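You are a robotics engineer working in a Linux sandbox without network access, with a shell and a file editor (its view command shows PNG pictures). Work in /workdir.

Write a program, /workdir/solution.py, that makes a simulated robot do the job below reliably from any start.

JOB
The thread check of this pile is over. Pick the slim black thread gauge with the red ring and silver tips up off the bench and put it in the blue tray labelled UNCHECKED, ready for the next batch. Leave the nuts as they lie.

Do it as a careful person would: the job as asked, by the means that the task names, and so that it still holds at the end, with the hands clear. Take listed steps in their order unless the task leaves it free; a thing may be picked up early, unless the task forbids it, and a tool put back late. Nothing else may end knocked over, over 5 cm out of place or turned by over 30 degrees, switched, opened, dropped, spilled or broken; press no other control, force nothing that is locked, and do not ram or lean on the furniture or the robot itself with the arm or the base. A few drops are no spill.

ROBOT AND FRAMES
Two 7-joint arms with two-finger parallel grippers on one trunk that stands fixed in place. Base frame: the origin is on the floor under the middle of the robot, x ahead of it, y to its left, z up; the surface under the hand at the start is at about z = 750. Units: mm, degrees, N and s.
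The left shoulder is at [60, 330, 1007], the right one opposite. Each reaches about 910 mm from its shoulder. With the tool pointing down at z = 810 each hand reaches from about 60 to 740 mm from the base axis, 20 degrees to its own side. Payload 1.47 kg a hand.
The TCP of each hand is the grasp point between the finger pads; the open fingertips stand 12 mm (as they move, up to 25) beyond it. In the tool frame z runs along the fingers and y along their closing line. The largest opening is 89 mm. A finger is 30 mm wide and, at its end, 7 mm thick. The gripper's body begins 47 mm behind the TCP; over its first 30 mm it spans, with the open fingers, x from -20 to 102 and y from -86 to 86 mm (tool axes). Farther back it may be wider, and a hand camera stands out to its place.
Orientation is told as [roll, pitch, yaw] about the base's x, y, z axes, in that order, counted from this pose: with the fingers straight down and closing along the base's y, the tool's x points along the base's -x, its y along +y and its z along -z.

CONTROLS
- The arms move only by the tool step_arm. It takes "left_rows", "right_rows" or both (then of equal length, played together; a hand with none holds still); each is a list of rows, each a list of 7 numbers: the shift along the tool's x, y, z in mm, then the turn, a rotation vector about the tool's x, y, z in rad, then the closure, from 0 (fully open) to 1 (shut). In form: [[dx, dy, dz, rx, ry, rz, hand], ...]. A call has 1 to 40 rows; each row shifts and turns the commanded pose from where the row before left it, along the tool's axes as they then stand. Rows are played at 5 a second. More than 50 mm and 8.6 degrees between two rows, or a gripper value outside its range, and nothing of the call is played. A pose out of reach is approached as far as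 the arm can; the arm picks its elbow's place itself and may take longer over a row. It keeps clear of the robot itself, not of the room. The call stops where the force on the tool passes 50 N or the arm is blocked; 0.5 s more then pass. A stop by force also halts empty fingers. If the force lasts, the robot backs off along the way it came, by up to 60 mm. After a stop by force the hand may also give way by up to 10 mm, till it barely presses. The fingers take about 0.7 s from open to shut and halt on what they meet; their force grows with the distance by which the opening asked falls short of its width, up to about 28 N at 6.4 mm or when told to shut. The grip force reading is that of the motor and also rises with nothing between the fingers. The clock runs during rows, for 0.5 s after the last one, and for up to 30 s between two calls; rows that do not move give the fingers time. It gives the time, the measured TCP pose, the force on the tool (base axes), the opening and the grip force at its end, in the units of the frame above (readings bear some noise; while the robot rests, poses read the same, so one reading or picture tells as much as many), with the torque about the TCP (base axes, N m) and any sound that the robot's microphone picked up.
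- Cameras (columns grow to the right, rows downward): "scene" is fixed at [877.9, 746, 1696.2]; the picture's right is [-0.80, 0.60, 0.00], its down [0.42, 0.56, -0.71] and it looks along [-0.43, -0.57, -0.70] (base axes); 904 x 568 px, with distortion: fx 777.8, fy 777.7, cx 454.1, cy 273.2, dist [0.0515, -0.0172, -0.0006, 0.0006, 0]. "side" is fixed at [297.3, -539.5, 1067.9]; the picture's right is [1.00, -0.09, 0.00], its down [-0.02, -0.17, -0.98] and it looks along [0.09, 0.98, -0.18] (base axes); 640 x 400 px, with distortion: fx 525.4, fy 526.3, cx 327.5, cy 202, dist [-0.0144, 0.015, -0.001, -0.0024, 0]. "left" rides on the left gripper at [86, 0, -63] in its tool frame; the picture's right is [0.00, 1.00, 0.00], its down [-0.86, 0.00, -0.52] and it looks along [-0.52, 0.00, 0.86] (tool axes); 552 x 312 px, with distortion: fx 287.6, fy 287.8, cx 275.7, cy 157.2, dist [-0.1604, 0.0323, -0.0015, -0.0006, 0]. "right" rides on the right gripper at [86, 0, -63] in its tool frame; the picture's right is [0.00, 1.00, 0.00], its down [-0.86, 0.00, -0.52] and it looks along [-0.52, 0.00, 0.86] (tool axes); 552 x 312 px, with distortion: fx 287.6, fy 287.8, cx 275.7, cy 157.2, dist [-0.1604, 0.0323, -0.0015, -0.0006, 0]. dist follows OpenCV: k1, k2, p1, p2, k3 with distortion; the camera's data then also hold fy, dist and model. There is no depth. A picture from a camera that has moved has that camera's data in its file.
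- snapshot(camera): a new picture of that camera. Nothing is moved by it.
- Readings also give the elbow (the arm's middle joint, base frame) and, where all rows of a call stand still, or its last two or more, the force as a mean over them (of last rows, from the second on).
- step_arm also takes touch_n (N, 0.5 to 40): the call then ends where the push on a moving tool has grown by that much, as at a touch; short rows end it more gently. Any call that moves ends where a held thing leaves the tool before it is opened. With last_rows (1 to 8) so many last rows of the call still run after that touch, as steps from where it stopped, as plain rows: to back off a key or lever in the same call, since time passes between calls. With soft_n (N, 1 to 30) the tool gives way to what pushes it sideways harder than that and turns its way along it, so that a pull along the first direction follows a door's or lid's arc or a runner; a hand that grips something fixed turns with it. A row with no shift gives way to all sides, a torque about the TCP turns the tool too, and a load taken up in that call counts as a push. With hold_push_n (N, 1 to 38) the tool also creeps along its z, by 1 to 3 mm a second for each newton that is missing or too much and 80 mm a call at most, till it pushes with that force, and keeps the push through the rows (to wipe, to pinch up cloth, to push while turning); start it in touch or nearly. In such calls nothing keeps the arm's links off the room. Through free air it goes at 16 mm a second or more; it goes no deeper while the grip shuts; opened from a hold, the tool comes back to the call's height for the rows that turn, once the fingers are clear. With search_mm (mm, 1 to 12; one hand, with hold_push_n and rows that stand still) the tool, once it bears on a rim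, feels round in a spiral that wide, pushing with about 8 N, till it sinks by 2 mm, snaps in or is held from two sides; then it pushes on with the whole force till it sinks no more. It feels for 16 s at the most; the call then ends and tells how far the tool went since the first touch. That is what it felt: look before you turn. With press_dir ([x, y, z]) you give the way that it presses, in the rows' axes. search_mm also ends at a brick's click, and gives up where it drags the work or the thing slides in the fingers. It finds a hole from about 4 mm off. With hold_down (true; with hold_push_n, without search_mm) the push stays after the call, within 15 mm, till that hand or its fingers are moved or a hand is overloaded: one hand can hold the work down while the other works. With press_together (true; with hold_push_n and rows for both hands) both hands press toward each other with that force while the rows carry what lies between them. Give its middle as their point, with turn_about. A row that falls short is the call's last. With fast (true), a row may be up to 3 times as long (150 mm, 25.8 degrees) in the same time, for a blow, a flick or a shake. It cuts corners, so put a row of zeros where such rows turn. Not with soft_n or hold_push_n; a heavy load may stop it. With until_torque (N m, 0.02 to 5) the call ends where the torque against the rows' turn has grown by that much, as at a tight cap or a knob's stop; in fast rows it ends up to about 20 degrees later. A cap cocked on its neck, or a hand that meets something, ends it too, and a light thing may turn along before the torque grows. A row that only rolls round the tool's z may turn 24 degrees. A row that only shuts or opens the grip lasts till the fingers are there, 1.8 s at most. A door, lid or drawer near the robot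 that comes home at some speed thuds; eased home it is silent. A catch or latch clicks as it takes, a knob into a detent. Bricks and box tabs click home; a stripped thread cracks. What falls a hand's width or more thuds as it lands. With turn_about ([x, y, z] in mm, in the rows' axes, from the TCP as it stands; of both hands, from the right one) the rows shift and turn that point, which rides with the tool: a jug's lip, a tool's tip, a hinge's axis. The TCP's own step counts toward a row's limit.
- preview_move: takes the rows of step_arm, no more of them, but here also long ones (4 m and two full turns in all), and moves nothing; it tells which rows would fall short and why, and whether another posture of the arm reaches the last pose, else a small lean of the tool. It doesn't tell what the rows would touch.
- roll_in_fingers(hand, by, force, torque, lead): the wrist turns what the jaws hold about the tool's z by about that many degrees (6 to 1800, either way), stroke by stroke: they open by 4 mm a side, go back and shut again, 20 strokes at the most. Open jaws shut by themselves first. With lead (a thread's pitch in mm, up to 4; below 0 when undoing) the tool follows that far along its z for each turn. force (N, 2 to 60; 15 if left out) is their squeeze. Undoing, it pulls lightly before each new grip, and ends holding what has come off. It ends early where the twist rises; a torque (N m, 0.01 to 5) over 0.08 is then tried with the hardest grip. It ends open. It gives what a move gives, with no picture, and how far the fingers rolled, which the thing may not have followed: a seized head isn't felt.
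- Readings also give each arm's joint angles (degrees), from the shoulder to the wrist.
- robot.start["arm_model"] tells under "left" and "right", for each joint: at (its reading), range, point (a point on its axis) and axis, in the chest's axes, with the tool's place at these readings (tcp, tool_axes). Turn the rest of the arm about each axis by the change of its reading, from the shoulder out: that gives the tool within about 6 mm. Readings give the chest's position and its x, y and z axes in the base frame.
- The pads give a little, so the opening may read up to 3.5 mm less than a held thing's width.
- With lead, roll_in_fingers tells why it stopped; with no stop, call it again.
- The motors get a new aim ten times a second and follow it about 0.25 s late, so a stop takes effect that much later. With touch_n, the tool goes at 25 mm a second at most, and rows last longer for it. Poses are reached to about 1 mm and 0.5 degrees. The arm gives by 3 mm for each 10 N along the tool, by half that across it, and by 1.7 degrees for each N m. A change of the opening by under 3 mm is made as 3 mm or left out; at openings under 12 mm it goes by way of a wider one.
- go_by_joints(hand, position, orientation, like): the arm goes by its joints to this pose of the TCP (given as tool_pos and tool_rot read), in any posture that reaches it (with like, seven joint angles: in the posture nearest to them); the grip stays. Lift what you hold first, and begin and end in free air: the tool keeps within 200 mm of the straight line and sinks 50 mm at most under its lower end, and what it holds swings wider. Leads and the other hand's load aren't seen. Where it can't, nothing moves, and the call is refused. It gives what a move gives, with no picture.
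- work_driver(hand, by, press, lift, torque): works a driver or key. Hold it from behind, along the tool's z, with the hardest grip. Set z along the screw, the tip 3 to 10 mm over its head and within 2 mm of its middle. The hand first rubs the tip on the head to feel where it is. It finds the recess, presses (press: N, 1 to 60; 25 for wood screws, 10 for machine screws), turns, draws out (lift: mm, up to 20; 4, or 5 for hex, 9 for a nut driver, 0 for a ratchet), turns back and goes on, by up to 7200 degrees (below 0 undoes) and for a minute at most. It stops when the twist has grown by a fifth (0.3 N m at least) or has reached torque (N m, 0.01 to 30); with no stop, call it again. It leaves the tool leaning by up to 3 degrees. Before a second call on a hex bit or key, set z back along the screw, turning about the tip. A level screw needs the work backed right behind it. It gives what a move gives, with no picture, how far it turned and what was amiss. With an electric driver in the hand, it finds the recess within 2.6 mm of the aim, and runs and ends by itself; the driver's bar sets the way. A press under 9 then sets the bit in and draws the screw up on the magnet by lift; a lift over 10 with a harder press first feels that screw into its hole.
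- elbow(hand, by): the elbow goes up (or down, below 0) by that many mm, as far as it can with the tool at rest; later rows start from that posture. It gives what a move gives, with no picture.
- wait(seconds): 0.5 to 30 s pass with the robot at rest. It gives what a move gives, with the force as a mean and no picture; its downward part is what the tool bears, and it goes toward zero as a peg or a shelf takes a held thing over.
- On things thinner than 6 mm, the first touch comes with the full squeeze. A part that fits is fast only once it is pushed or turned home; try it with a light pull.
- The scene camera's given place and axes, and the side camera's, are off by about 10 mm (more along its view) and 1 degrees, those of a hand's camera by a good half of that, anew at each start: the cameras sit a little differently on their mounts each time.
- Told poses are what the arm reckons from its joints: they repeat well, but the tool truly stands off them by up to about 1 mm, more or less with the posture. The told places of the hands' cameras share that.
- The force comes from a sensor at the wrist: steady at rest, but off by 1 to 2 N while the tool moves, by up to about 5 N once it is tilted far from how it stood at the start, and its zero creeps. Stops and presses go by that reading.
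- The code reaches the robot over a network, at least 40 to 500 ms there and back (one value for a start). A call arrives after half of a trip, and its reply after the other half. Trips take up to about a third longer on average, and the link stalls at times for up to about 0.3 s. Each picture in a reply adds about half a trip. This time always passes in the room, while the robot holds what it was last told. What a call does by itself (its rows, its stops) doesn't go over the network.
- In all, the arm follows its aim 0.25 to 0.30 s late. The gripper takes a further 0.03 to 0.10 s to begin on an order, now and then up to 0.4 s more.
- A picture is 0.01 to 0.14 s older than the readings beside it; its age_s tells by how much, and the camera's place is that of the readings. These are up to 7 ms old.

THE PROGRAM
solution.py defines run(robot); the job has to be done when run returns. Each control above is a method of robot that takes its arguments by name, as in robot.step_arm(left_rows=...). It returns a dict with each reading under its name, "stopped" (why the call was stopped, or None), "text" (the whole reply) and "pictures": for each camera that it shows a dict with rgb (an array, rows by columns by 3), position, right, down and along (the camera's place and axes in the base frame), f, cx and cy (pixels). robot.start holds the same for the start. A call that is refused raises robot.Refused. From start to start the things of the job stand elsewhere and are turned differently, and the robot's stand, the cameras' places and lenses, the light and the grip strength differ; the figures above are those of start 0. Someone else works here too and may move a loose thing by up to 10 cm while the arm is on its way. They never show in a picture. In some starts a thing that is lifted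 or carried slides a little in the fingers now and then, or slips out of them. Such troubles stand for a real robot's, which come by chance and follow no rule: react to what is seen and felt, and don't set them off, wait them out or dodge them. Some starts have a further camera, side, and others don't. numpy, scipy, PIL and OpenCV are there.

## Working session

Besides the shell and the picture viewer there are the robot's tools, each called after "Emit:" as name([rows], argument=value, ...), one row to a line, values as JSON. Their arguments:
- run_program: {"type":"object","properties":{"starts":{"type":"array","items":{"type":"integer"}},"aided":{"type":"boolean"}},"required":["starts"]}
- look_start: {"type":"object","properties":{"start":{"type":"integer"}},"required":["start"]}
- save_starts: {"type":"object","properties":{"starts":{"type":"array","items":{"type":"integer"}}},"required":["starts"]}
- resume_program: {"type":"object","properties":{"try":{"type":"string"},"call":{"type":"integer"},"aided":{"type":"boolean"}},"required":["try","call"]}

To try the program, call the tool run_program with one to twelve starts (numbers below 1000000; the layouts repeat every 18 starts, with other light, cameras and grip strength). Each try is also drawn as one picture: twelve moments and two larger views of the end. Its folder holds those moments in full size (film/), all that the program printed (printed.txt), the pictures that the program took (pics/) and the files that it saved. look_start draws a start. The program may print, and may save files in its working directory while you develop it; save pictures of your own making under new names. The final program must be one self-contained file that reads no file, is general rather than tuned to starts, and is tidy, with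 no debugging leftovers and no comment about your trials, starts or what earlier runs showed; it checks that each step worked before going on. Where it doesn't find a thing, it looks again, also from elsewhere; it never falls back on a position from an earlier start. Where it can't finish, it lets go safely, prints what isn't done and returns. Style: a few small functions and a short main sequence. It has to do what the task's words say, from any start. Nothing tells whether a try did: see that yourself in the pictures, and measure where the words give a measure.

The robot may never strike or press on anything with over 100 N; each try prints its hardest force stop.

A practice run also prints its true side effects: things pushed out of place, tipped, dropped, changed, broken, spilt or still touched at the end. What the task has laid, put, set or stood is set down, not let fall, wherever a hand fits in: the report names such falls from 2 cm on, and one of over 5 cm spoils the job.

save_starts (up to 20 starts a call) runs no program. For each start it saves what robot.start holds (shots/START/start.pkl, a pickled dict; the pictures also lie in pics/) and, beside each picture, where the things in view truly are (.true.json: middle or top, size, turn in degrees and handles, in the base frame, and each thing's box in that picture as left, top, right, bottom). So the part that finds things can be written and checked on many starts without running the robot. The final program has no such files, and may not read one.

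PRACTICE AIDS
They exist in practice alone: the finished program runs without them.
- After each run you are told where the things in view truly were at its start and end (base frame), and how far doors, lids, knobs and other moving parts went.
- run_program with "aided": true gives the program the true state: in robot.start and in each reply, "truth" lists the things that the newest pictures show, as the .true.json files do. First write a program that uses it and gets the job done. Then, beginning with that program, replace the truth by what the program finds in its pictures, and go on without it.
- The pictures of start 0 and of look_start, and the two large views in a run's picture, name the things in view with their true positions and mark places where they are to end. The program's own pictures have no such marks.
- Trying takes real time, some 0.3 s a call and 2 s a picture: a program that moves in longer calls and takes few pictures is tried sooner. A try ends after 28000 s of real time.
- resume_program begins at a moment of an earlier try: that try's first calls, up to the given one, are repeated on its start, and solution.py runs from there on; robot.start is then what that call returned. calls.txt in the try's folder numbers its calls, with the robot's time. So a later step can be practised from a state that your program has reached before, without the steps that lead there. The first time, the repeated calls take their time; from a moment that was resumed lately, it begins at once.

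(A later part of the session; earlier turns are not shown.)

View /workdir/dev/o.png

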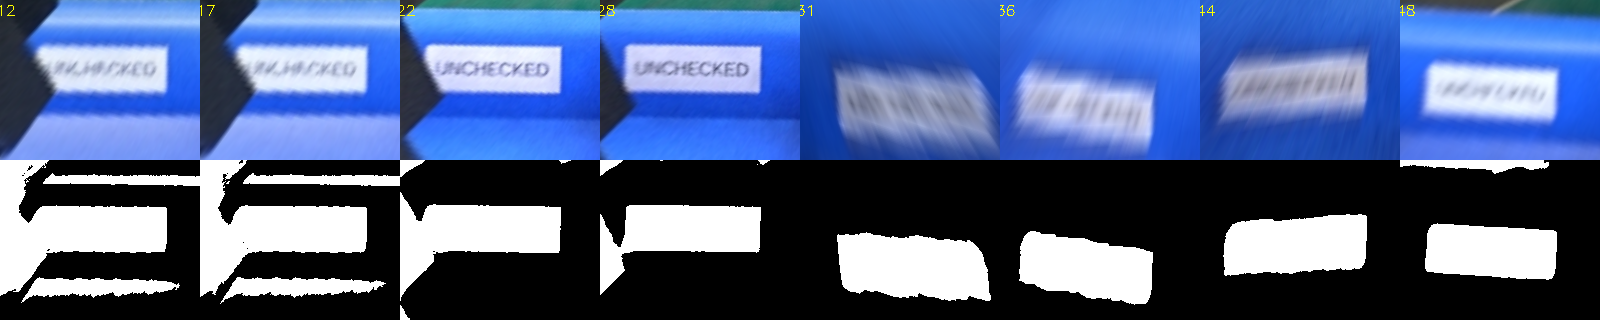

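```bash
cd /workdir && cat dev/core.py && cat dev/build.sh dev/logger.py
```

```text
"""Put the thread gauge into the blue tray labelled UNCHECKED.

Lengths are in mm and angles in degrees, in the base frame unless told otherwise.
"""
from collections import namedtuple

import cv2
import numpy as np
from scipy import ndimage, optimize
from scipy.spatial.transform import Rotation

BENCH = 750.0
WORK_AREA = ((230, 900), (-700, 700))   # x and y limits of the search

GAUGE_Z = BENCH + 6
RING_OFFSET = 25.0                      # from the red ring to the gauge's middle
RIM_Z = BENCH + 40
TRAY_RIM = (93.0, 63.0)                 # half sizes
TRAY_FLOOR = (75.0, 45.0)
LABEL = "UNCHECKED"

REACH = 700.0
WRIST_RANGE = 135.0
FINGERTIP = 25.0
AJAR, SHUT = 0.68, 1.0
AIM_Z, CARRY_Z, SURVEY_Z, PARK_Z = BENCH + 80, BENCH + 110, BENCH + 160, BENCH + 320
LOOKOUTS = ((520, 100), (480, -180), (480, 360), (450, -420))
ROUNDS = 8
FINGERS_DOWN = Rotation.from_euler("y", 180, degrees=True)

Thing = namedtuple("Thing", "score xy yaw pic")


class NotDone(Exception):
    """The job cannot be finished."""


# ---------------------------------------------------------------- geometry

def unit(angle):
    return np.stack([np.cos(np.radians(angle)), np.sin(np.radians(angle))], -1)


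def wrap(angle, period):
    return (angle + period / 2) % period - period / 2


def distance(a, b):
    return np.linalg.norm(np.asarray(a)[..., :2] - np.asarray(b)[..., :2], axis=-1)


def grid(xs, ys):
    return np.stack(np.meshgrid(xs, ys, indexing="ij"), -1)


def placed(points, xy, yaw):
    """Points given along and across a thing, in the base frame."""
    return xy + points[..., :1] * unit(yaw) + points[..., 1:] * unit(yaw + 90)


def outside_by(points, half_size, xy=0.0, yaw=0.0, corner=18.0):
    """Signed distance of points from the outline of a rounded rectangle."""
    local = (points - xy) @ np.array([unit(yaw), unit(yaw + 90)]).T
    over = np.abs(local) - half_size + corner
    return np.linalg.norm(np.maximum(over, 0), axis=-1) + np.minimum(over.max(-1), 0) - corner


# ---------------------------------------------------------------- seeing

def colours(pic, xy, z):
    """The picture's colours at a grid of places; black where they are out of view."""
    ray = np.dstack([xy, np.broadcast_to(z, xy.shape[:2])]) - pic["position"]
    depth = np.maximum(ray @ pic["along"], 1e-3)
    x, y = ray @ pic["right"] / depth, ray @ pic["down"] / depth
    k1, k2, p1, p2, k3 = pic.get("dist", np.zeros(5))
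    r2 = x * x + y * y
    gain = 1 + r2 * (k1 + r2 * (k2 + r2 * k3))
    u = pic["cx"] + pic["f"] * (x * gain + 2 * p1 * x * y + p2 * (r2 + 2 * x * x))
    v = pic["cy"] + pic.get("fy", pic["f"]) * (y * gain + 2 * p2 * x * y + p1 * (r2 + 2 * y * y))
    u, v = (np.where(r2 < 2.5, w, -9).astype(np.float32) for w in (u, v))
    return cv2.remap(np.ascontiguousarray(pic["rgb"]), u, v, cv2.INTER_LINEAR).astype(np.float32)


def work_grid(spacing):
    return grid(*(np.arange(*limits, spacing) for limits in WORK_AREA))


def blueness(rgb):
    """From -1 (not the trays' blue) to 1."""
    return np.clip((rgb[..., 2] - rgb[..., 1] - 40) / 20, -1, 1)


def peaks(values, spacing, least, count):
    """Indices of the highest local maxima."""
    found = np.argwhere((values == ndimage.maximum_filter(values, spacing)) & (values > least))
    return sorted(map(tuple, found), key=lambda i: -values[i])[:count]


def redness(rgb):
    return rgb[..., 0] - rgb[..., 1]


def gauge_model():
    """A grid over the gauge, and for each cell its colour and the share that the gauge covers."""
    cells = grid(np.arange(-50, 50.1, 1.25), np.arange(-11.25, 11.3, 1.25))
    along, across = cells[..., 0], np.abs(cells[..., 1])
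    paint = np.zeros(along.shape + (4,))
    paint[(abs(along) < 44.5) & (across < 3)] = 150, 155, 155, 1
    paint[(abs(along) < 31) & (across < 5.1)] = 18, 18, 18, 1
    paint[(along > -21) & (along < 29) & (across < 2)] = 75, 75, 75, 1
    paint[(abs(along + RING_OFFSET) < 1.5) & (across < 5.1)] = 180, 50, 40, 1
    return cells, ndimage.gaussian_filter(paint, (0.9, 0.9, 0))


GAUGE_CELLS, GAUGE_PAINT = gauge_model()


def gauge_likeness(pic, ring, yaw):
    """From 0 to 1: how like the picture is to a gauge drawn over the background at this place."""
    seen = colours(pic, placed(GAUGE_CELLS, ring + RING_OFFSET * unit(yaw), yaw), GAUGE_Z)
    left, right = seen[:, :2].mean(1, keepdims=True), seen[:, -2:].mean(1, keepdims=True)
    ground = left + (right - left) * np.linspace(0, 1, seen.shape[1])[:, None]
    drawn = GAUGE_PAINT[..., :3] - GAUGE_PAINT[..., 3:] * ground
    seen, drawn = (ndimage.gaussian_filter(a, (1.5, 1, 0)) for a in (seen - ground, drawn))
    agreement = [2 * (a * b).sum() / ((a * a).sum() + (b * b).sum())
                 for a, b in zip(np.array_split(seen, [16, 40, 65]), np.array_split(drawn, [16, 40, 65]))]
    return (np.mean(agreement) + min(agreement)) / 2


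def gauges_in(pic):
    """Red spots with a black handle and silver tips on them, the likeliest first."""
    cells = work_grid(1.5)
    red = redness(colours(pic, cells, GAUGE_Z)).clip(-5)
    spots = ndimage.gaussian_filter(red, 1.2) - ndimage.grey_opening(ndimage.gaussian_filter(red, 1.2), 9)
    found = []
    for i in peaks(spots, 13, 10, 15):
        yaw = max(range(0, 360, 5), key=lambda a: gauge_likeness(pic, cells[i], a))
        guess = np.array([*cells[i], yaw])
        fit = optimize.minimize(lambda p: -gauge_likeness(pic, p[:2], p[2]), guess, method="Nelder-Mead",
                                bounds=[(g - w, g + w) for g, w in zip(guess, (5, 5, 15))],
                                options=dict(initial_simplex=guess + 1.5 * np.eye(4, 3), xatol=0.2, fatol=0.01))
        found.append(Thing(-fit.fun * min(spots[i] / 28, 1), fit.x[:2] + RING_OFFSET * unit(fit.x[2]), fit.x[2], pic))
    return sorted((g for g in found if g.score > 0.4), key=lambda g: -g.score)


def trays_in(pic, spacing=3.0):
    """Blue outlines of the tray's size, the best first; the score is the share of the rim seen."""
    cells = work_grid(spacing)
    rgb = colours(pic, cells, RIM_Z)
    blue = blueness(rgb) * rgb.any(-1)
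    window = grid(*[np.arange(-42, 43) * spacing] * 2)
    yaws = np.arange(0, 180, 3)
    scores = []
    for yaw in yaws:
        edge = outside_by(window, TRAY_RIM, yaw=yaw)
        band = -edge * np.exp(-(edge / 9) ** 2)
        band = band.clip(0) / band.clip(0).sum() - band.clip(None, 0) / band.clip(None, 0).sum()
        scores.append(cv2.filter2D(blue, -1, band.astype(np.float32) / 2, borderType=cv2.BORDER_CONSTANT))
    best, turn = np.max(scores, 0), np.argmax(scores, 0)
    return [Thing(best[i], cells[i], yaws[turn[i]], pic) for i in peaks(best, 41, 0.35, 6)]


def strokes(ink):
    """What changes from letter to letter along a line of text."""
    ink = ndimage.gaussian_filter(ink.astype(np.float32), (1.5, 1.2))
    return ink - ndimage.gaussian_filter1d(ink, 6, axis=1)


def lettering(word, width):
    ink = cv2.putText(np.zeros((120, 900), np.uint8), word, (20, 90), cv2.FONT_HERSHEY_SIMPLEX, 3, 255, 8)
    x, y, w, h = cv2.boundingRect(ink)
    return strokes(np.pad(cv2.resize(ink[y:y + h, x:x + w], (width, 16), interpolation=cv2.INTER_AREA), 2))


def labels_on(tray):
    """The pale patches on the tray's long inner walls, each squared up to 136 x 48 cells."""
    down, along = np.moveaxis(grid(np.arange(-40, 40, 0.5), np.arange(-60, 60, 0.5)), -1, 0)
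    for yaw in (tray.yaw, tray.yaw + 180):
        rgb = colours(tray.pic, placed(np.dstack([along, 48 - 0.2 * down]), tray.xy, yaw), BENCH + 25 - down)
        patches, count = ndimage.label(ndimage.binary_opening(rgb[..., 0] > 0.55 * rgb[..., 2], iterations=3))
        for patch in range(1, count + 1):
            y, x = np.nonzero(patches == patch)
            if 2500 < len(x) < 12000:
                corners = [np.argmin(x + y), np.argmax(x - y), np.argmax(x + y), np.argmin(x - y)]
                warp = cv2.getPerspectiveTransform(np.float32([x[corners], y[corners]]).T.copy(),
                                                   np.float32([(0, 0), (136, 0), (136, 48), (0, 48)]))
                yield cv2.warpPerspective(rgb[..., 1], warp, (136, 48))


def label_likeness(tray, word=LABEL):
    """How well the writing in the tray matches the word, from 0 to 1."""
    return max((cv2.matchTemplate(strokes(-label[9:-9, 5:-5]), lettering(word, width), cv2.TM_CCOEFF_NORMED).max()
                for label in labels_on(tray) for width in range(106, 122, 2)), default=0.0)


# ---------------------------------------------------------------- moving

class Arm:
    """One arm, with its fingers kept pointing down."""

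    def __init__(self, robot, side):
        self.robot, self.side, self.state = robot, side, robot.start
        self.sign = 1 if side == "left" else -1
        self.shoulder = np.array(robot.start["arm_model"][side]["point"][0][:2])
        self.closure, self.parked = 0.0, False

    def reading(self, name):
        return np.array(self.state[f"{self.side}_{name}"])

    def span(self, xy):
        return distance(xy, self.shoulder)

    def swing_to(self, xy):
        """How far the arm swings about its shoulder on the way to xy."""
        old, new = self.reading("tool_pos")[:2] - self.shoulder, xy - self.shoulder
        return wrap(np.degrees(np.arctan2(new[1], new[0]) - np.arctan2(old[1], old[0])), 360)

    def yaw_for(self, xy, yaw, period=180):
        """Of the yaws that are alike, the nearest that keeps the wrist off its stops at xy."""
        now = self.reading("tool_rot")[2]
        turns = wrap(yaw - now, period) + period * np.arange(-2, 3)
        wrist = self.reading("joint angles")[6] + self.sign * (turns - self.swing_to(xy))
        return now + turns[np.argmin(abs(turns) + 20 * (abs(wrist) - WRIST_RANGE).clip(0))]

    def play(self, rows, **options):
        """Play the rows; whether they ran to their end."""
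        for i in range(0, len(rows), 40):
            self.state = self.robot.step_arm(**{f"{self.side}_rows": rows[i:i + 40]}, **options)
            if self.state["stopped"]:
                return False
        return True

    def move(self, xy=None, z=None, yaw=None, step=40.0, **options):
        """Go in a straight line, by `step` mm a row; what is left out stays as it is."""
        here, angles = self.reading("tool_pos"), self.reading("tool_rot")
        goal = [*(here[:2] if xy is None else xy), here[2] if z is None else z]
        upright = [0, 0, angles[2] if yaw is None else yaw]
        count = int(max(np.linalg.norm(goal - here) / step, abs(upright[2] - angles[2]) / 8)) + 1
        path = np.linspace(here, goal, count + 1)
        frames = Rotation.from_euler("xyz", np.linspace(angles, upright, count + 1), degrees=True) * FINGERS_DOWN
        back = frames[:-1].inv()
        rows = np.column_stack([back.apply(np.diff(path, axis=0)), (back * frames[1:]).as_rotvec(),
                                np.full(count, self.closure)])
        self.parked = False
        return self.play(rows.tolist(), **options)

    def lower_to_touch(self, z):
        """Go down till the hand meets something, slowly near the fingertip height z; the height reached."""
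        if self.move(z=z + FINGERTIP + 12, step=4, touch_n=3):
            self.move(z=z + FINGERTIP - 10, step=2, touch_n=2.5)
        return self.reading("tool_pos")[2] - FINGERTIP

    def ease_and_grip(self, rise, closure):
        """Come off the surface a little, then work the fingers."""
        self.play([[0, 0, -rise, 0, 0, 0, self.closure]] + [[0] * 6 + [self.closure]] * 2 + [[0] * 6 + [closure]] * 3)
        self.closure = closure

    def holds(self):
        return self.closure == SHUT and 4 < self.reading("finger_gap") < 14

    def rise(self, z):
        if self.reading("tool_pos")[2] < z - 2:
            self.move(z=z, step=20)

    def park(self):
        if not self.parked:
            self.rise(SURVEY_Z)
            xy = self.shoulder + 380 * unit(45 * self.sign)
            self.move(xy, PARK_Z, self.yaw_for(xy, self.reading("tool_rot")[2] + self.swing_to(xy), 360))
            self.parked = True

    def look(self):
        return snapshot(self.robot, self.side)


def snapshot(robot, camera):
    return robot.snapshot(camera=camera)["pictures"][camera]


def arm_for(arms, *places):
    """The arm that best reaches all the places, else the first of them; the other is taken out of its way."""
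    arm = min(arms, key=lambda a: (a.span(places[0]) > REACH, a.span(places).max()))
    for other in arms:
        if other is not arm:
            other.park()
    return arm


# ---------------------------------------------------------------- looking for things

def close_look(arm, guess, detect, z, back=0.0, step=40.0):
    """Hover in line with a thing, following it till it is found where it was expected."""
    for _ in range(4):
        yaw = arm.yaw_for(guess.xy, guess.yaw)
        xy = guess.xy - back * unit(yaw)
        if arm.span(guess.xy) > REACH + 15 or not arm.move(xy, z, yaw, step):
            return None
        pic = arm.look()
        near = [thing for thing in detect(pic) if distance(thing.xy, guess.xy) < 150]
        if not near:
            return None
        if distance(near[0].xy, guess.xy) < 35 and abs(wrap(near[0].yaw - guess.yaw, 180)) < 10:
            return near[0]
        guess = near[0]
    return None


def sightings(robot, arms, detect):
    """Likely places of a thing within reach: in the present views, then from above each part of the bench."""
    def best_in(pics):
        things = sorted((thing for pic in pics for thing in detect(pic)), key=lambda thing: -thing.score)
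        things = [t for t in things if min(arm.span(t.xy) for arm in arms) < REACH + 15]
        return [t for i, t in enumerate(things) if all(distance(t.xy, u.xy) > 60 for u in things[:i])][:3]

    yield from best_in([snapshot(robot, camera) for camera in ("scene", "left", "right")])
    for xy in np.array(LOOKOUTS, float):
        arm = arm_for(arms, xy)
        arm.rise(SURVEY_Z)
        arm.move(xy, PARK_Z, arm.yaw_for(xy, 90))
        yield from best_in([arm.look(), snapshot(robot, "scene")])


def find_tray(robot, arms):
    for guess in sightings(robot, arms, trays_in):
        arm = arm_for(arms, guess.xy)
        arm.rise(SURVEY_Z)
        tray = close_look(arm, guess, trays_in, SURVEY_Z, back=45)
        if tray and label_likeness(tray) > 0.45:
            return tray
    raise NotDone(f"no tray labelled {LABEL} was found within reach")


def find_gauge(robot, arms, tray):
    for guess in sightings(robot, arms, gauges_in):
        arm = arm_for(arms, guess.xy, tray.xy)
        arm.rise(SURVEY_Z)
        gauge = close_look(arm, guess, gauges_in, SURVEY_Z)
        if gauge:
            return arm, gauge
    raise NotDone("the gauge was not found within reach")


def lies_in(gauge, tray):
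    """Whether the gauge's picture shows it on the floor of the tray."""
    ends = placed(np.array([[-44.5, 0], [44.5, 0]]), gauge.xy, gauge.yaw)
    return any(distance(t.xy, tray.xy) < 150 and outside_by(ends, TRAY_FLOOR, t.xy, t.yaw, 8).max() < 12
               for t in trays_in(gauge.pic))


def bare_spot(arms, arm, gauge, tray):
    """The clearest patch of mat that both arms reach, between the gauge and the tray."""
    middle = np.array([(gauge.xy[0] + tray.xy[0]) / 2 - 30, 0])
    arm.move(middle, PARK_Z, arm.yaw_for(middle, gauge.yaw))
    cells = work_grid(2.0)
    rgb = colours(arm.look(), cells, BENCH)
    mat = (rgb[..., 1] > 1.1 * rgb[..., 0] + 5) & (rgb[..., 1] > 0.9 * rgb[..., 2])
    room = 2.0 * ndimage.distance_transform_edt(np.pad(ndimage.binary_closing(mat), 1))[1:-1, 1:-1]
    room[np.max([a.span(cells) for a in arms], 0) > REACH - 20] = 0
    best = np.unravel_index(np.argmax(room.clip(0, 110) - 0.05 * distance(cells, middle)), room.shape)
    if room[best] < 55:
        raise NotDone("no arm reaches both the gauge and the tray, and there is no room to pass it on")
    return cells[best]


# ---------------------------------------------------------------- the job

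def pick_up(arm, gauge):
    """Grip the gauge across the middle of its handle and lift it; whether it came along."""
    gauge = close_look(arm, gauge, gauges_in, AIM_Z)
    if not gauge:
        return False
    xy = gauge.xy - sideways_error(arm, gauge.pic)
    arm.move(xy, yaw=arm.yaw_for(xy, gauge.yaw))
    if arm.lower_to_touch(BENCH) < BENCH + 7:
        arm.ease_and_grip(1.0, SHUT)
    arm.rise(CARRY_Z)
    return arm.holds()


def sideways_error(arm, pic):
    """How far to the side the hand's camera sees things, judged by where it sees the two fingers."""
    tool, yaw = arm.reading("tool_pos"), arm.reading("tool_rot")[2]
    across = np.arange(-45, 45.1, 0.5)
    rgb = colours(pic, placed(grid(np.arange(-8, 8.0), across), tool[:2], yaw), tool[2] - FINGERTIP + 3)
    dark = ((rgb.max(-1) < 75) & (rgb.max(-1) - rgb.min(-1) < 22)).mean(0)
    half_gap = arm.reading("finger_gap") / 2

    def fit(shift):
        edge = abs(across - shift) - half_gap
        return dark @ (np.sign(edge) * (abs(edge) < 5))

    return max(np.arange(-12, 12.1, 0.5), key=fit) * unit(yaw + 90)


def set_down(arm, xy, yaw, floor):
    """Lower the gauge till it touches and let go, unless it meets something well above the floor."""
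    if arm.move(xy, CARRY_Z, arm.yaw_for(xy, yaw), step=25) and arm.holds():
        if arm.lower_to_touch(floor) < floor + 20:
            arm.ease_and_grip(1.5, AJAR)
    arm.rise(CARRY_Z)


def put_in_tray(arm, tray):
    """Carry the gauge over, see where the tray stands now and lay the gauge along its floor."""
    for _ in range(3):
        if arm.holds():
            seen = close_look(arm, tray, trays_in, CARRY_Z, back=45, step=25)
            if seen and arm.holds():
                tray = seen
                set_down(arm, tray.xy, tray.yaw, BENCH + 3)
    return tray


def let_go(arm):
    """Leave the hand empty, ajar and above everything on the bench."""
    if arm.holds():
        arm.lower_to_touch(BENCH)
        arm.ease_and_grip(1.5, AJAR)
    arm.rise(CARRY_Z)
    arm.closure = AJAR
    arm.rise(SURVEY_Z)


def do_job(robot, arms):
    for _ in range(ROUNDS):
        tray = find_tray(robot, arms)
        arm, gauge = find_gauge(robot, arms, tray)
        if lies_in(gauge, tray):
            return
        stopover = bare_spot(arms, arm, gauge, tray) if arm.span(tray.xy) > REACH else None
        arm.closure = AJAR
        if pick_up(arm, gauge):
            if stopover is None:
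                tray = put_in_tray(arm, tray)
            if arm.holds():
                set_down(arm, gauge.xy if stopover is None else stopover, gauge.yaw, BENCH)
        let_go(arm)
    raise NotDone("every attempt to move the gauge failed")


def run(robot):
    arms = [Arm(robot, "left"), Arm(robot, "right")]
    try:
        do_job(robot, arms)
        print("The gauge lies in the UNCHECKED tray.")
    except (NotDone, robot.Refused) as trouble:
        print(f"Not done, the gauge is not in the UNCHECKED tray: {trouble}")
    for arm in arms:
        let_go(arm)
cd /workdir; (cat dev/core.py; echo; echo '_WRAPPED="gauges_in trays_in label_likeness sideways_error lies_in bare_spot pick_up find_tray find_gauge grasp_for plan_grasp drag_clear".split()'; cat dev/logger.py; [ -n "$1" ] && cat "$1") > solution.py; python -c "import solution"


# ---- development logging only
_core_run = run
_LOG = []
def _log(*a):
    with open("log.txt", "a") as f:
        f.write(" ".join(str(x) for x in a) + "\n")
def _fmt(v):
    if isinstance(v, Thing): return f"T({v.score:.2f} {np.round(v.xy,1)} {v.yaw:.0f})"
    if isinstance(v, Arm): return v.side
    if isinstance(v, (list, tuple)): return "[" + ", ".join(_fmt(x) for x in v) + "]"
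    if isinstance(v, (float, np.ndarray)): return str(np.round(v, 2))
    return str(v)[:40]
def _wrap(name):
    f = globals()[name]
    def g(*a, **k):
        r = f(*a, **k); _log("  ", name, "->", _fmt(r)); return r
    globals()[name] = g
for _n in _WRAPPED:
    if _n in globals(): _wrap(_n)
class _Robot:
    def __init__(s, r): s._r, s._k = r, {}
    def __getattr__(s, n):
        f = getattr(s._r, n)
        if n not in ("step_arm", "snapshot", "wait", "preview_move"): return f
        def g(**k):
            r = f(**k)
            if n == "step_arm":
                h = "left" if "left_rows" in k else "right"
                _log(r["time"], h, len(k[h + "_rows"]), r[h + "_tool_pos"], r[h + "_tool_rot"], "F", r[h + "_force"], "gap", r[h + "_finger_gap"], "J7", r[h + "_joint angles"][6], "STOP " + r["stopped"][:130] if r["stopped"] else "")
                for l in r["text"].split("\n"):
                    if not l.startswith(("left", "right", "time", "chest", "stopped")): _log("   EXTRA", l[:200])
            else: _log(r.get("time"), n, k.get("camera"))
            for x in r.get("truth", []):
                if x["name"] in ("thread gauge", "unchecked nuts tray"):
                    v = (x["centre"], x["yaw"], x["tilt"])
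                    if s._k.get(x["name"]) != v: _log("      truth", x["name"], v)
                    s._k[x["name"]] = v
            return r
        return g
def run(robot):
    _core_run(_Robot(robot))
```

```bash
cd /workdir && cat dev/util.py dev/t4.py dev/t2.py; ls runs shots | head -100
```

```text
import pickle,json,glob,os,numpy as np,cv2
def load(s):
    d=pickle.load(open(f'/workdir/shots/{s}/start.pkl','rb'))
    T={}
    for f in glob.glob(f'/workdir/shots/{s}/pics/*.true.json'):
        for t in json.load(open(f))['things']: T[t['name']]=t
    return d,T
def loadpic(png):
    p=json.load(open(png[:-4]+'.json'))
    for k in ('position','right','down','along','dist'): p[k]=np.array(p[k],float)
    p['rgb']=cv2.imread(png)[:,:,::-1].copy()
    return p
def project(p,X):
    X=np.asarray(X,float)-p['position']
    z=X@p['along']; x=X@p['right']/z; y=X@p['down']/z
    k1,k2,p1,p2,k3=p['dist']; r=x*x+y*y; g=1+k1*r+k2*r*r+k3*r**3
    u=x*g+2*p1*x*y+p2*(r+2*x*x); v=y*g+p1*(r+2*y*y)+2*p2*x*y
    out=np.stack([p['f']*u+p['cx'],p['fy']*v+p['cy']],-1)
    out[(z<=0)|(r>2.5)]=-1e4
    return out
def ortho(p,z,x0,x1,y0,y1,s=1.0):
    xs=np.arange(x0,x1,s); ys=np.arange(y0,y1,s)
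    X=np.stack([*np.meshgrid(xs,ys,indexing='ij'),np.full((len(xs),len(ys)),z)],-1)
    uv=project(p,X).astype(np.float32)
    return cv2.remap(p['rgb'],uv[...,0],uv[...,1],cv2.INTER_CUBIC)
def unit(a): return np.array([np.cos(np.radians(a)),np.sin(np.radians(a)),0])
def patch(p,c,a,b,na,nb,s=1.):
    i,j=np.meshgrid((np.arange(nb)-(nb-1)/2)*s,(np.arange(na)-(na-1)/2)*s,indexing='ij')
    X=np.asarray(c,float)+j[...,None]*a+i[...,None]*b
    uv=project(p,X).astype(np.float32)
    return cv2.remap(p['rgb'],uv[...,0],uv[...,1],cv2.INTER_CUBIC)
def runpics(run):
    return sorted(f for f in glob.glob(f'/workdir/runs/{run}/pics/*.png'))
import sys,os,re,glob; sys.path.insert(0,'dev')
from util import load,loadpic,runpics
import numpy as np, core as V, cv2, pickle
from multiprocessing import Pool
def job(a):
    kind,s,f=a
    d,T=load(s%18); t=T['unchecked nuts tray']; p=loadpic(f)
    if kind=='close' and not (100<V.distance(p['position'],t['centre'])<150 and p['position'][2]<1000): return []
    return [(kind,s,f,V.distance(x.xy,t['centre'])<70,x._replace(pic=None)) for x in V.trays_in(p)]
if not os.path.exists('dev/trays.pkl') or len(sys.argv)>1:
    jobs=[('wide',int(f.split('/')[1]),f) for f in glob.glob('shots/*/pics/*.png') if 'side' not in f]
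    jobs+=[('close',int(f.split('/')[1].split('start')[1]),f) for f in glob.glob('runs/*/pics/*.png') if '000_' not in f and 'scene' not in f and 'side' not in f]
    pickle.dump(sum(Pool(2).map(job,jobs),[]),open('dev/trays.pkl','wb'))
R=pickle.load(open('dev/trays.pkl','rb')); out={}; tiles=[]
for kind,s,f,ok,x in R:
    x=x._replace(pic=loadpic(f)); L=V.label_likeness(x)
    out.setdefault((kind,ok),[]).append((round(float(L),2),s,round(float(x.score),2)))
for k,v in out.items():
    v.sort(); print(k,len(v),np.percentile([a[0] for a in v],[0,5,25,50,75,95,100]).round(2),'rim',np.percentile([a[2] for a in v],[0,5,50,95,100]).round(2), v[:6] if k[1] and k[0]=='close' else v[-4:])
import sys,time; sys.path.insert(0,'dev')
from util import load,loadpic,runpics
import numpy as np, vision as V, cv2
from multiprocessing import Pool
cells=V.grid(np.arange(-60,60,1.),np.arange(-20,20,1.))
def job(a):
    tag,p,places=a; out=[]
    for x in V.gauges_in(p):
        im=V.colours(p,V.placed(cells,x.xy,x.yaw),V.GAUGE_Z).astype(np.uint8).transpose(1,0,2).copy()
        cv2.putText(im,f'{tag} {x.score:.2f} {x.red:.0f}',(0,9),0,.33,(255,255,0))
        out.append((min(V.distance(x.xy,q) for q in places)<50,x.score,im,x.red))
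    g=[o for o in out if o[0]][:1]
    return tag,g,[o for o in out if not o[0]]
jobs=[]
import os
for s in sorted(map(int,os.listdir('shots'))):
    d,T=load(s); g=T['thread gauge']
    jobs+=[(f'{s}{c[:2]}',p,[g['centre']]) for c,p in d['pictures'].items() if c!='side']
for s in (0,1,2,3,4,5,6,7,8,15):
    d,T=load(s); fs=[f for f in runpics(f'003_start{s}') if '000_' not in f]
    for f in fs[-2:]: jobs.append((f'{s}E',loadpic(f),[T['unchecked nuts tray']['centre']]))
    for f in fs:
        p=loadpic(f)
        if V.distance(p['position'],T['thread gauge']['centre'])<95 and min(abs(p['position'][2]-z) for z in(983,933,883))<4: jobs.append((f'{s}C',p,[T['thread gauge']['centre']]))
t0=time.time()
R=Pool(2).map(job,jobs); print((time.time()-t0)*2/len(jobs))
print('missed',[t for t,g,b in R if not g])
good=sorted((o for t,g,b in R for o in g),key=lambda o:o[1]); bad=sorted((o for t,g,b in R for o in b),key=lambda o:-o[1])
ims=[o[2] for o in good[:30]+bad[:20]]
cv2.imwrite('dev/o.png',np.vstack([np.hstack(ims[i:i+10]) for i in range(0,50,10)])[:,:,::-1])
print(len(good),len(bad),np.round([o[1] for o in good[:12]],2),np.round([o[1] for o in bad[:10]],2), 'red',np.round(sorted(o[3] for o in good)[:12]))
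0 and print('close',[(t,round(g[0][1],2)) for t,g,b in R if g and t[-1] in 'CE'])
runs:
002_start0
003_start0
003_start1
003_start15
003_start2
003_start3
003_start4
003_start5
003_start6
003_start7
003_start8
006_start18
006_start21
006_start27
006_start28
006_start29
006_start30

shots:
0
1
10
100038
100039
100040
100041
100042
100043
100044
100045
100046
100047
100048
100049
100050
100051
100052
100053
100054
100055
11
12
13
14
15
16
17
18
19
2
20
21
22
23
24
25
26
27
28
29
3
30
31
32
33
34
35
36
37
4
5
6
7
8
9
```

View /workdir/start0/pics/000_scene.png

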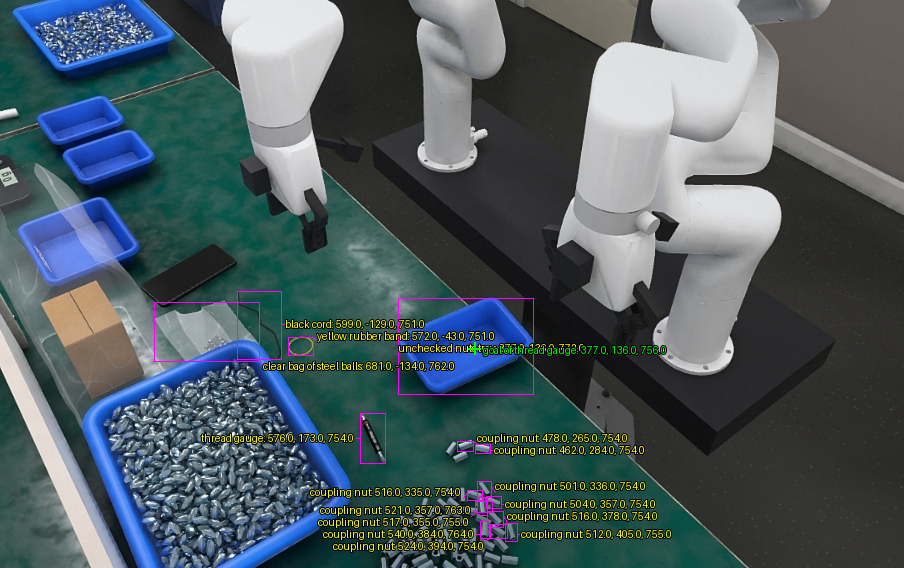

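```bash
cd /workdir && cat runs/006_start21/log.txt | cut -c1-200; ls runs/006_start21; cat dev/t5.py
```

```text
None snapshot scene
None snapshot left
None snapshot right
   trays_in -> [T(0.90 [ 581. -217.] 90), T(0.41 [803. 173.] 84), T(0.39 [794.  17.] 90), T(0.38 [ 857. -493.] 90)]
   trays_in -> [T(0.82 [ 572. -181.] 90), T(0.43 [ 839. -448.] 90)]
   trays_in -> [T(0.91 [ 566. -178.] 90), T(0.42 [821.  35.] 174), T(0.36 [ 749. -640.] 0)]
5.4 left 12 [328.8, 599.4, 1070.3] [0.0, -0.1, 77.8] F [0.4, 0.1, 0.0] gap 88.9 J7 -123.5 
8.6 right 12 [566.9, -132.6, 909.6] [0.1, 0.0, -89.9] F [0.2, -0.2, 0.3] gap 88.9 J7 -77.8 
None snapshot right
   trays_in -> [T(0.91 [ 575. -172.] 90)]
   label_likeness -> 0.6096617
   find_tray -> T(0.91 [ 575. -172.] 90)
None snapshot scene
None snapshot left
None snapshot right
   gauges_in -> [T(0.63 [679.7 135.1] 78)]
   gauges_in -> []
   gauges_in -> []
13.9 right 14 [327.3, -598.9, 1071.4] [-0.1, -0.1, -156.3] F [-0.1, -0.4, -0.2] gap 88.9 J7 -44.9 
18.0 left 16 [679.9, 134.2, 909.8] [0.1, -0.1, 77.8] F [0.3, -0.3, -0.1] gap 88.9 J7 -94.4 
None snapshot left
   gauges_in -> [T(0.80 [678.6 174.4] 77)]
19.6 left 2 [679.0, 174.2, 910.1] [0.0, 0.2, 76.8] F [0.2, -0.1, 0.1] gap 88.9 J7 -99.0 
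None snapshot left
   gauges_in -> [T(0.86 [678.1 174.3] 77)]
   find_gauge -> [left, T(0.86 [678.1 174.3] 77)]
   trays_in -> []
   lies_in -> False
22.5 left 7 [596.3, 1.6, 1070.1] [-0.1, 0.1, 77.1] F [0.4, 0.4, -0.4] gap 88.9 J7 -77.8 
None snapshot left
   bare_spot -> [604.  30.]
25.3 left 8 [678.2, 174.0, 830.4] [-0.2, 0.0, 77.4] F [0.2, 0.2, -0.1] gap 28.9 J7 -100.4 
None snapshot left
   gauges_in -> [T(0.88 [677.5 174.6] 77)]
   sideways_error -> [ 0.98 -0.22]
26.7 left 1 [676.3, 174.7, 831.0] [0.3, 0.1, 77.4] F [0.0, 0.0, 0.0] gap 28.9 J7 -100.4 
29.8 left 12 [675.9, 174.1, 785.8] [-0.1, 0.0, 77.4] F [0.2, -0.1, 0.1] gap 28.9 J7 -101.1 
32.1 left 11 [676.4, 174.1, 775.2] [-0.1, 0.0, 77.4] F [-0.2, 0.0, 0.5] gap 28.9 J7 -101.2 STOP stopped in row 8 (left hand): the force on the tool changed by as much as was asked; the commanded pose 
34.5 left 6 [676.4, 174.0, 776.4] [-0.2, 0.0, 77.4] F [0.0, 0.0, 0.0] gap 10.4 J7 -101.2 
36.2 left 5 [676.2, 174.0, 859.8] [0.2, 0.0, 77.4] F [0.0, -0.1, -0.6] gap 10.4 J7 -98.8 
   pick_up -> True
38.3 left 7 [604.4, 31.1, 859.3] [0.0, -0.4, 77.0] F [0.3, 0.3, -0.2] gap 10.4 J7 -83.8 
42.9 left 19 [603.6, 30.3, 787.2] [0.0, 0.2, 77.0] F [0.1, 0.1, -0.4] gap 10.4 J7 -86.2 
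45.2 left 12 [604.1, 30.6, 776.3] [0.0, 0.2, 76.9] F [0.2, -0.2, 0.4] gap 10.4 J7 -86.4 STOP stopped in row 8 (left hand): the force on the tool changed by as much as was asked; the commanded pose now
47.5 left 6 [604.2, 30.8, 777.9] [0.0, 0.2, 77.0] F [-0.2, 0.1, 0.1] gap 28.1 J7 -86.3 
49.3 left 5 [603.8, 30.7, 860.1] [-0.1, -0.3, 77.0] F [0.1, -0.2, 0.0] gap 28.1 J7 -83.6 
50.6 left 3 [603.3, 30.7, 909.9] [-0.1, 0.1, 77.0] F [0.0, -0.1, 0.0] gap 28.1 J7 -82.6 
None snapshot scene
None snapshot left
None snapshot right
   trays_in -> [T(0.91 [ 581. -217.] 90), T(0.42 [794.  14.] 90), T(0.41 [803. 173.] 87), T(0.38 [ 857. -493.] 90)]
   trays_in -> [T(0.36 [812.  74.] 87)]
   trays_in -> []
56.8 left 17 [329.6, 599.0, 1070.0] [0.0, -0.2, 150.8] F [0.4, -0.5, -0.1] gap 28.1 J7 -50.4 
60.7 right 14 [580.5, -171.9, 907.5] [-0.2, -0.2, -90.0] F [0.1, -0.1, 0.0] gap 88.9 J7 -83.6 
None snapshot right
   trays_in -> [T(0.78 [ 575. -172.] 90)]
62.5 right 2 [574.8, -127.2, 911.0] [-0.2, -0.2, -90.1] F [0.0, -0.2, 0.4] gap 88.9 J7 -78.6 
None snapshot right
   trays_in -> [T(0.96 [ 575. -172.] 90)]
   label_likeness -> 0.66249
   find_tray -> T(0.96 [ 575. -172.] 90)
None snapshot scene
None snapshot left
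None snapshot right
   gauges_in -> [T(0.59 [607.9  -8.2] 78)]
   gauges_in -> []
   gauges_in -> []
65.9 right 4 [608.0, -8.4, 909.9] [0.1, 0.0, -102.2] F [0.3, 0.0, 0.0] gap 88.9 J7 -59.3 
None snapshot right
   gauges_in -> [T(0.67 [605.2  34.4] 79)]
67.5 right 2 [605.1, 34.6, 910.2] [0.1, 0.2, -100.6] F [0.1, 0.0, -0.1] gap 88.9 J7 -56.5 
None snapshot right
   gauges_in -> [T(0.63 [605.2  35.5] 78)]
   find_gauge -> [right, T(0.63 [605.2  35.5] 78)]
   trays_in -> [T(0.54 [ 578. -163.] 90)]
   lies_in -> False
69.7 right 3 [605.5, 35.5, 830.8] [0.0, 0.2, -101.5] F [0.3, -0.1, 0.2] gap 28.9 J7 -57.7 
None snapshot right
   gauges_in -> [T(0.62 [605.4  35.6] 79)]
   sideways_error -> [-0.49  0.1 ]
71.0 right 1 [605.0, 35.7, 830.3] [0.0, 0.2, -101.5] F [0.3, 0.0, -0.3] gap 28.9 J7 -57.7 
73.9 right 11 [605.0, 35.5, 787.2] [0.0, -0.3, -101.5] F [0.6, 0.3, 0.4] gap 28.9 J7 -57.9 
76.5 right 12 [605.6, 35.5, 774.8] [0.0, -0.3, -101.5] F [0.5, -0.4, 0.7] gap 28.9 J7 -58.0 STOP stopped in row 9 (right hand): the force on the tool changed by as much as was asked; the commanded pos
78.8 right 6 [605.6, 35.6, 775.7] [0.0, -0.3, -101.5] F [0.2, -0.1, 0.2] gap 10.4 J7 -58.0 
80.6 right 5 [605.0, 34.4, 860.1] [0.1, 0.3, -101.4] F [0.2, -0.6, -0.4] gap 10.4 J7 -56.4 
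   pick_up -> True
82.7 right 7 [575.5, -126.4, 860.6] [-0.1, 0.1, -90.2] F [-0.1, -0.2, -0.3] gap 10.4 J7 -79.9 
None snapshot right
   trays_in -> [T(0.71 [ 575. -169.] 90)]
84.8 right 2 [574.9, -168.8, 860.4] [-0.1, -0.3, -89.8] F [0.1, -0.1, -0.4] gap 10.4 J7 -84.5 
89.1 right 18 [575.5, -168.7, 789.3] [-0.1, 0.2, -89.7] F [0.2, -0.2, -0.4] gap 10.4 J7 -88.3 
91.4 right 11 [575.7, -168.8, 779.1] [0.2, 0.0, -89.8] F [0.4, -0.4, 0.4] gap 10.4 J7 -88.5 STOP stopped in row 8 (right hand): the force on the tool changed by as much as was asked; the commanded pos
93.5 right 6 [575.6, -168.9, 780.3] [0.2, 0.0, -89.8] F [0.2, 0.1, -0.1] gap 28.1 J7 -88.5 
95.0 right 4 [575.0, -168.8, 859.6] [0.2, 0.0, -89.7] F [0.1, -0.1, -0.2] gap 28.1 J7 -83.8 
96.5 right 3 [575.5, -169.1, 910.3] [-0.2, 0.1, -89.7] F [0.5, 0.0, -0.4] gap 28.1 J7 -81.6 
None snapshot scene
None snapshot left
None snapshot right
   trays_in -> [T(0.86 [ 581. -217.] 90), T(0.42 [794.  14.] 90), T(0.41 [803. 173.] 87), T(0.38 [ 857. -493.] 90)]
   trays_in -> []
   trays_in -> [T(0.69 [ 575. -175.] 90)]
99.6 right 1 [580.8, -171.7, 910.6] [-0.2, 0.1, -89.8] F [0.3, -0.2, 0.3] gap 28.1 J7 -82.3 
None snapshot right
   trays_in -> [T(0.68 [ 578. -175.] 90)]
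101.4 right 2 [578.7, -130.2, 909.3] [0.3, 0.0, -90.3] F [0.4, -0.5, 0.3] gap 28.1 J7 -78.3 
None snapshot right
   trays_in -> [T(0.74 [ 578. -172.] 90)]
   label_likeness -> 0.55555546
   find_tray -> T(0.74 [ 578. -172.] 90)
None snapshot scene
None snapshot left
None snapshot right
   gauges_in -> [T(0.78 [ 577.3 -213.4] 90)]
   gauges_in -> []
   gauges_in -> [T(0.57 [ 576.1 -172.1] 91)]
104.7 right 3 [576.6, -212.9, 909.9] [-0.1, -0.3, -89.7] F [0.3, 0.1, 0.0] gap 28.1 J7 -85.8 
None snapshot right
   gauges_in -> [T(0.44 [ 574.9 -170.7] 92)]
106.2 right 2 [575.4, -171.1, 910.6] [0.0, 0.2, -88.3] F [0.3, 0.1, 0.0] gap 28.1 J7 -83.3 
None snapshot right
   gauges_in -> [T(0.55 [ 575.3 -171. ] 90)]
   find_gauge -> [right, T(0.55 [ 575.3 -171. ] 90)]
   trays_in -> [T(0.68 [ 575. -175.] 90)]
   lies_in -> True
calls.txt
film
film.png
log.txt
pics
printed.txt
solution.py
import sys; sys.path.insert(0,'dev')
from util import loadpic
import numpy as np, core as V, pickle, cv2
R=[r for r in pickle.load(open('dev/trays.pkl','rb')) if r[0]=='close' and r[3]]
O=[]
for r in R:
    t=r[4]._replace(pic=loadpic(r[2])); O.append((V.label_likeness(t),t))
O.sort(key=lambda o:o[0]); tiles=[]
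down, along = np.moveaxis(V.grid(np.arange(-40, 40, 0.5), np.arange(-60, 60, 0.5)), -1, 0)
for L,t in O[:14:2]+O[14:15]:
    W=[V.colours(t.pic,V.placed(np.dstack([along,48-.2*down]),t.xy,y),775-down) for y in (t.yaw,t.yaw+180)]
    w=max(W,key=lambda w:(w[50:110,60:180,0]>120).sum())
    m=np.dstack([(w[...,0]>.55*w[...,2])*255]*3)
    tile=np.vstack([w,m]).astype(np.uint8).copy(); cv2.putText(tile,f'{L:.2f}',(0,15),0,.5,(255,255,0)); tiles.append(tile[::,20:-20])
cv2.imwrite('dev/o.png',np.hstack(tiles)[:,:,::-1])
```

```bash
cd /workdir && python - <<'E'
import re
s=open('dev/core.py').read()
s=s.replace("""        patches, count = ndimage.label(ndimage.binary_opening(rgb[..., 0] > 0.55 * rgb[..., 2], iterations=3))
""","""        paper = (rgb[..., 0] > 0.55 * rgb[..., 2]) & (rgb[..., 2] > 90)
        patches, count = ndimage.label(ndimage.binary_opening(ndimage.binary_fill_holes(paper), iterations=3))
""")
open('dev/core.py','w').write(s)
s=open('dev/t5.py').read()
s=s.replace("(w[...,0]>.55*w[...,2])","((w[...,0]>.55*w[...,2])&(w[...,2]>90))")
open('dev/t5.py','w').write(s)
E
python dev/t4.py; python dev/t5.py
```

```text
('wide', np.True_) 162 [0.   0.   0.   0.19 0.39 0.65 0.82] rim [0.4  0.51 0.86 0.97 0.99] [(0.7, 100048, 0.63), (0.75, 34, 0.92), (0.76, 31, 0.79), (0.82, 4, 0.64)]
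('wide', np.False_) 196 [0.   0.   0.   0.   0.09 0.16 0.26] rim [0.35 0.36 0.4  0.54 0.66] [(0.2, 37, 0.43), (0.21, 24, 0.44), (0.21, 100050, 0.38), (0.26, 9, 0.38)]
('close', np.True_) 72 [0.16 0.25 0.52 0.61 0.72 0.82 0.83] rim [0.47 0.58 0.73 0.97 0.98] [(0.16, 15, 0.7), (0.19, 6, 0.74), (0.24, 7, 0.57), (0.24, 21, 0.73), (0.26, 21, 0.74), (0.31, 3, 0.83)]
('close', np.False_) 3 [0.   0.   0.   0.   0.04 0.08 0.09] rim [0.36 0.36 0.38 0.38 0.38] [(0.0, 5, 0.38), (0.0, 21, 0.36), (0.09, 7, 0.38)]
```

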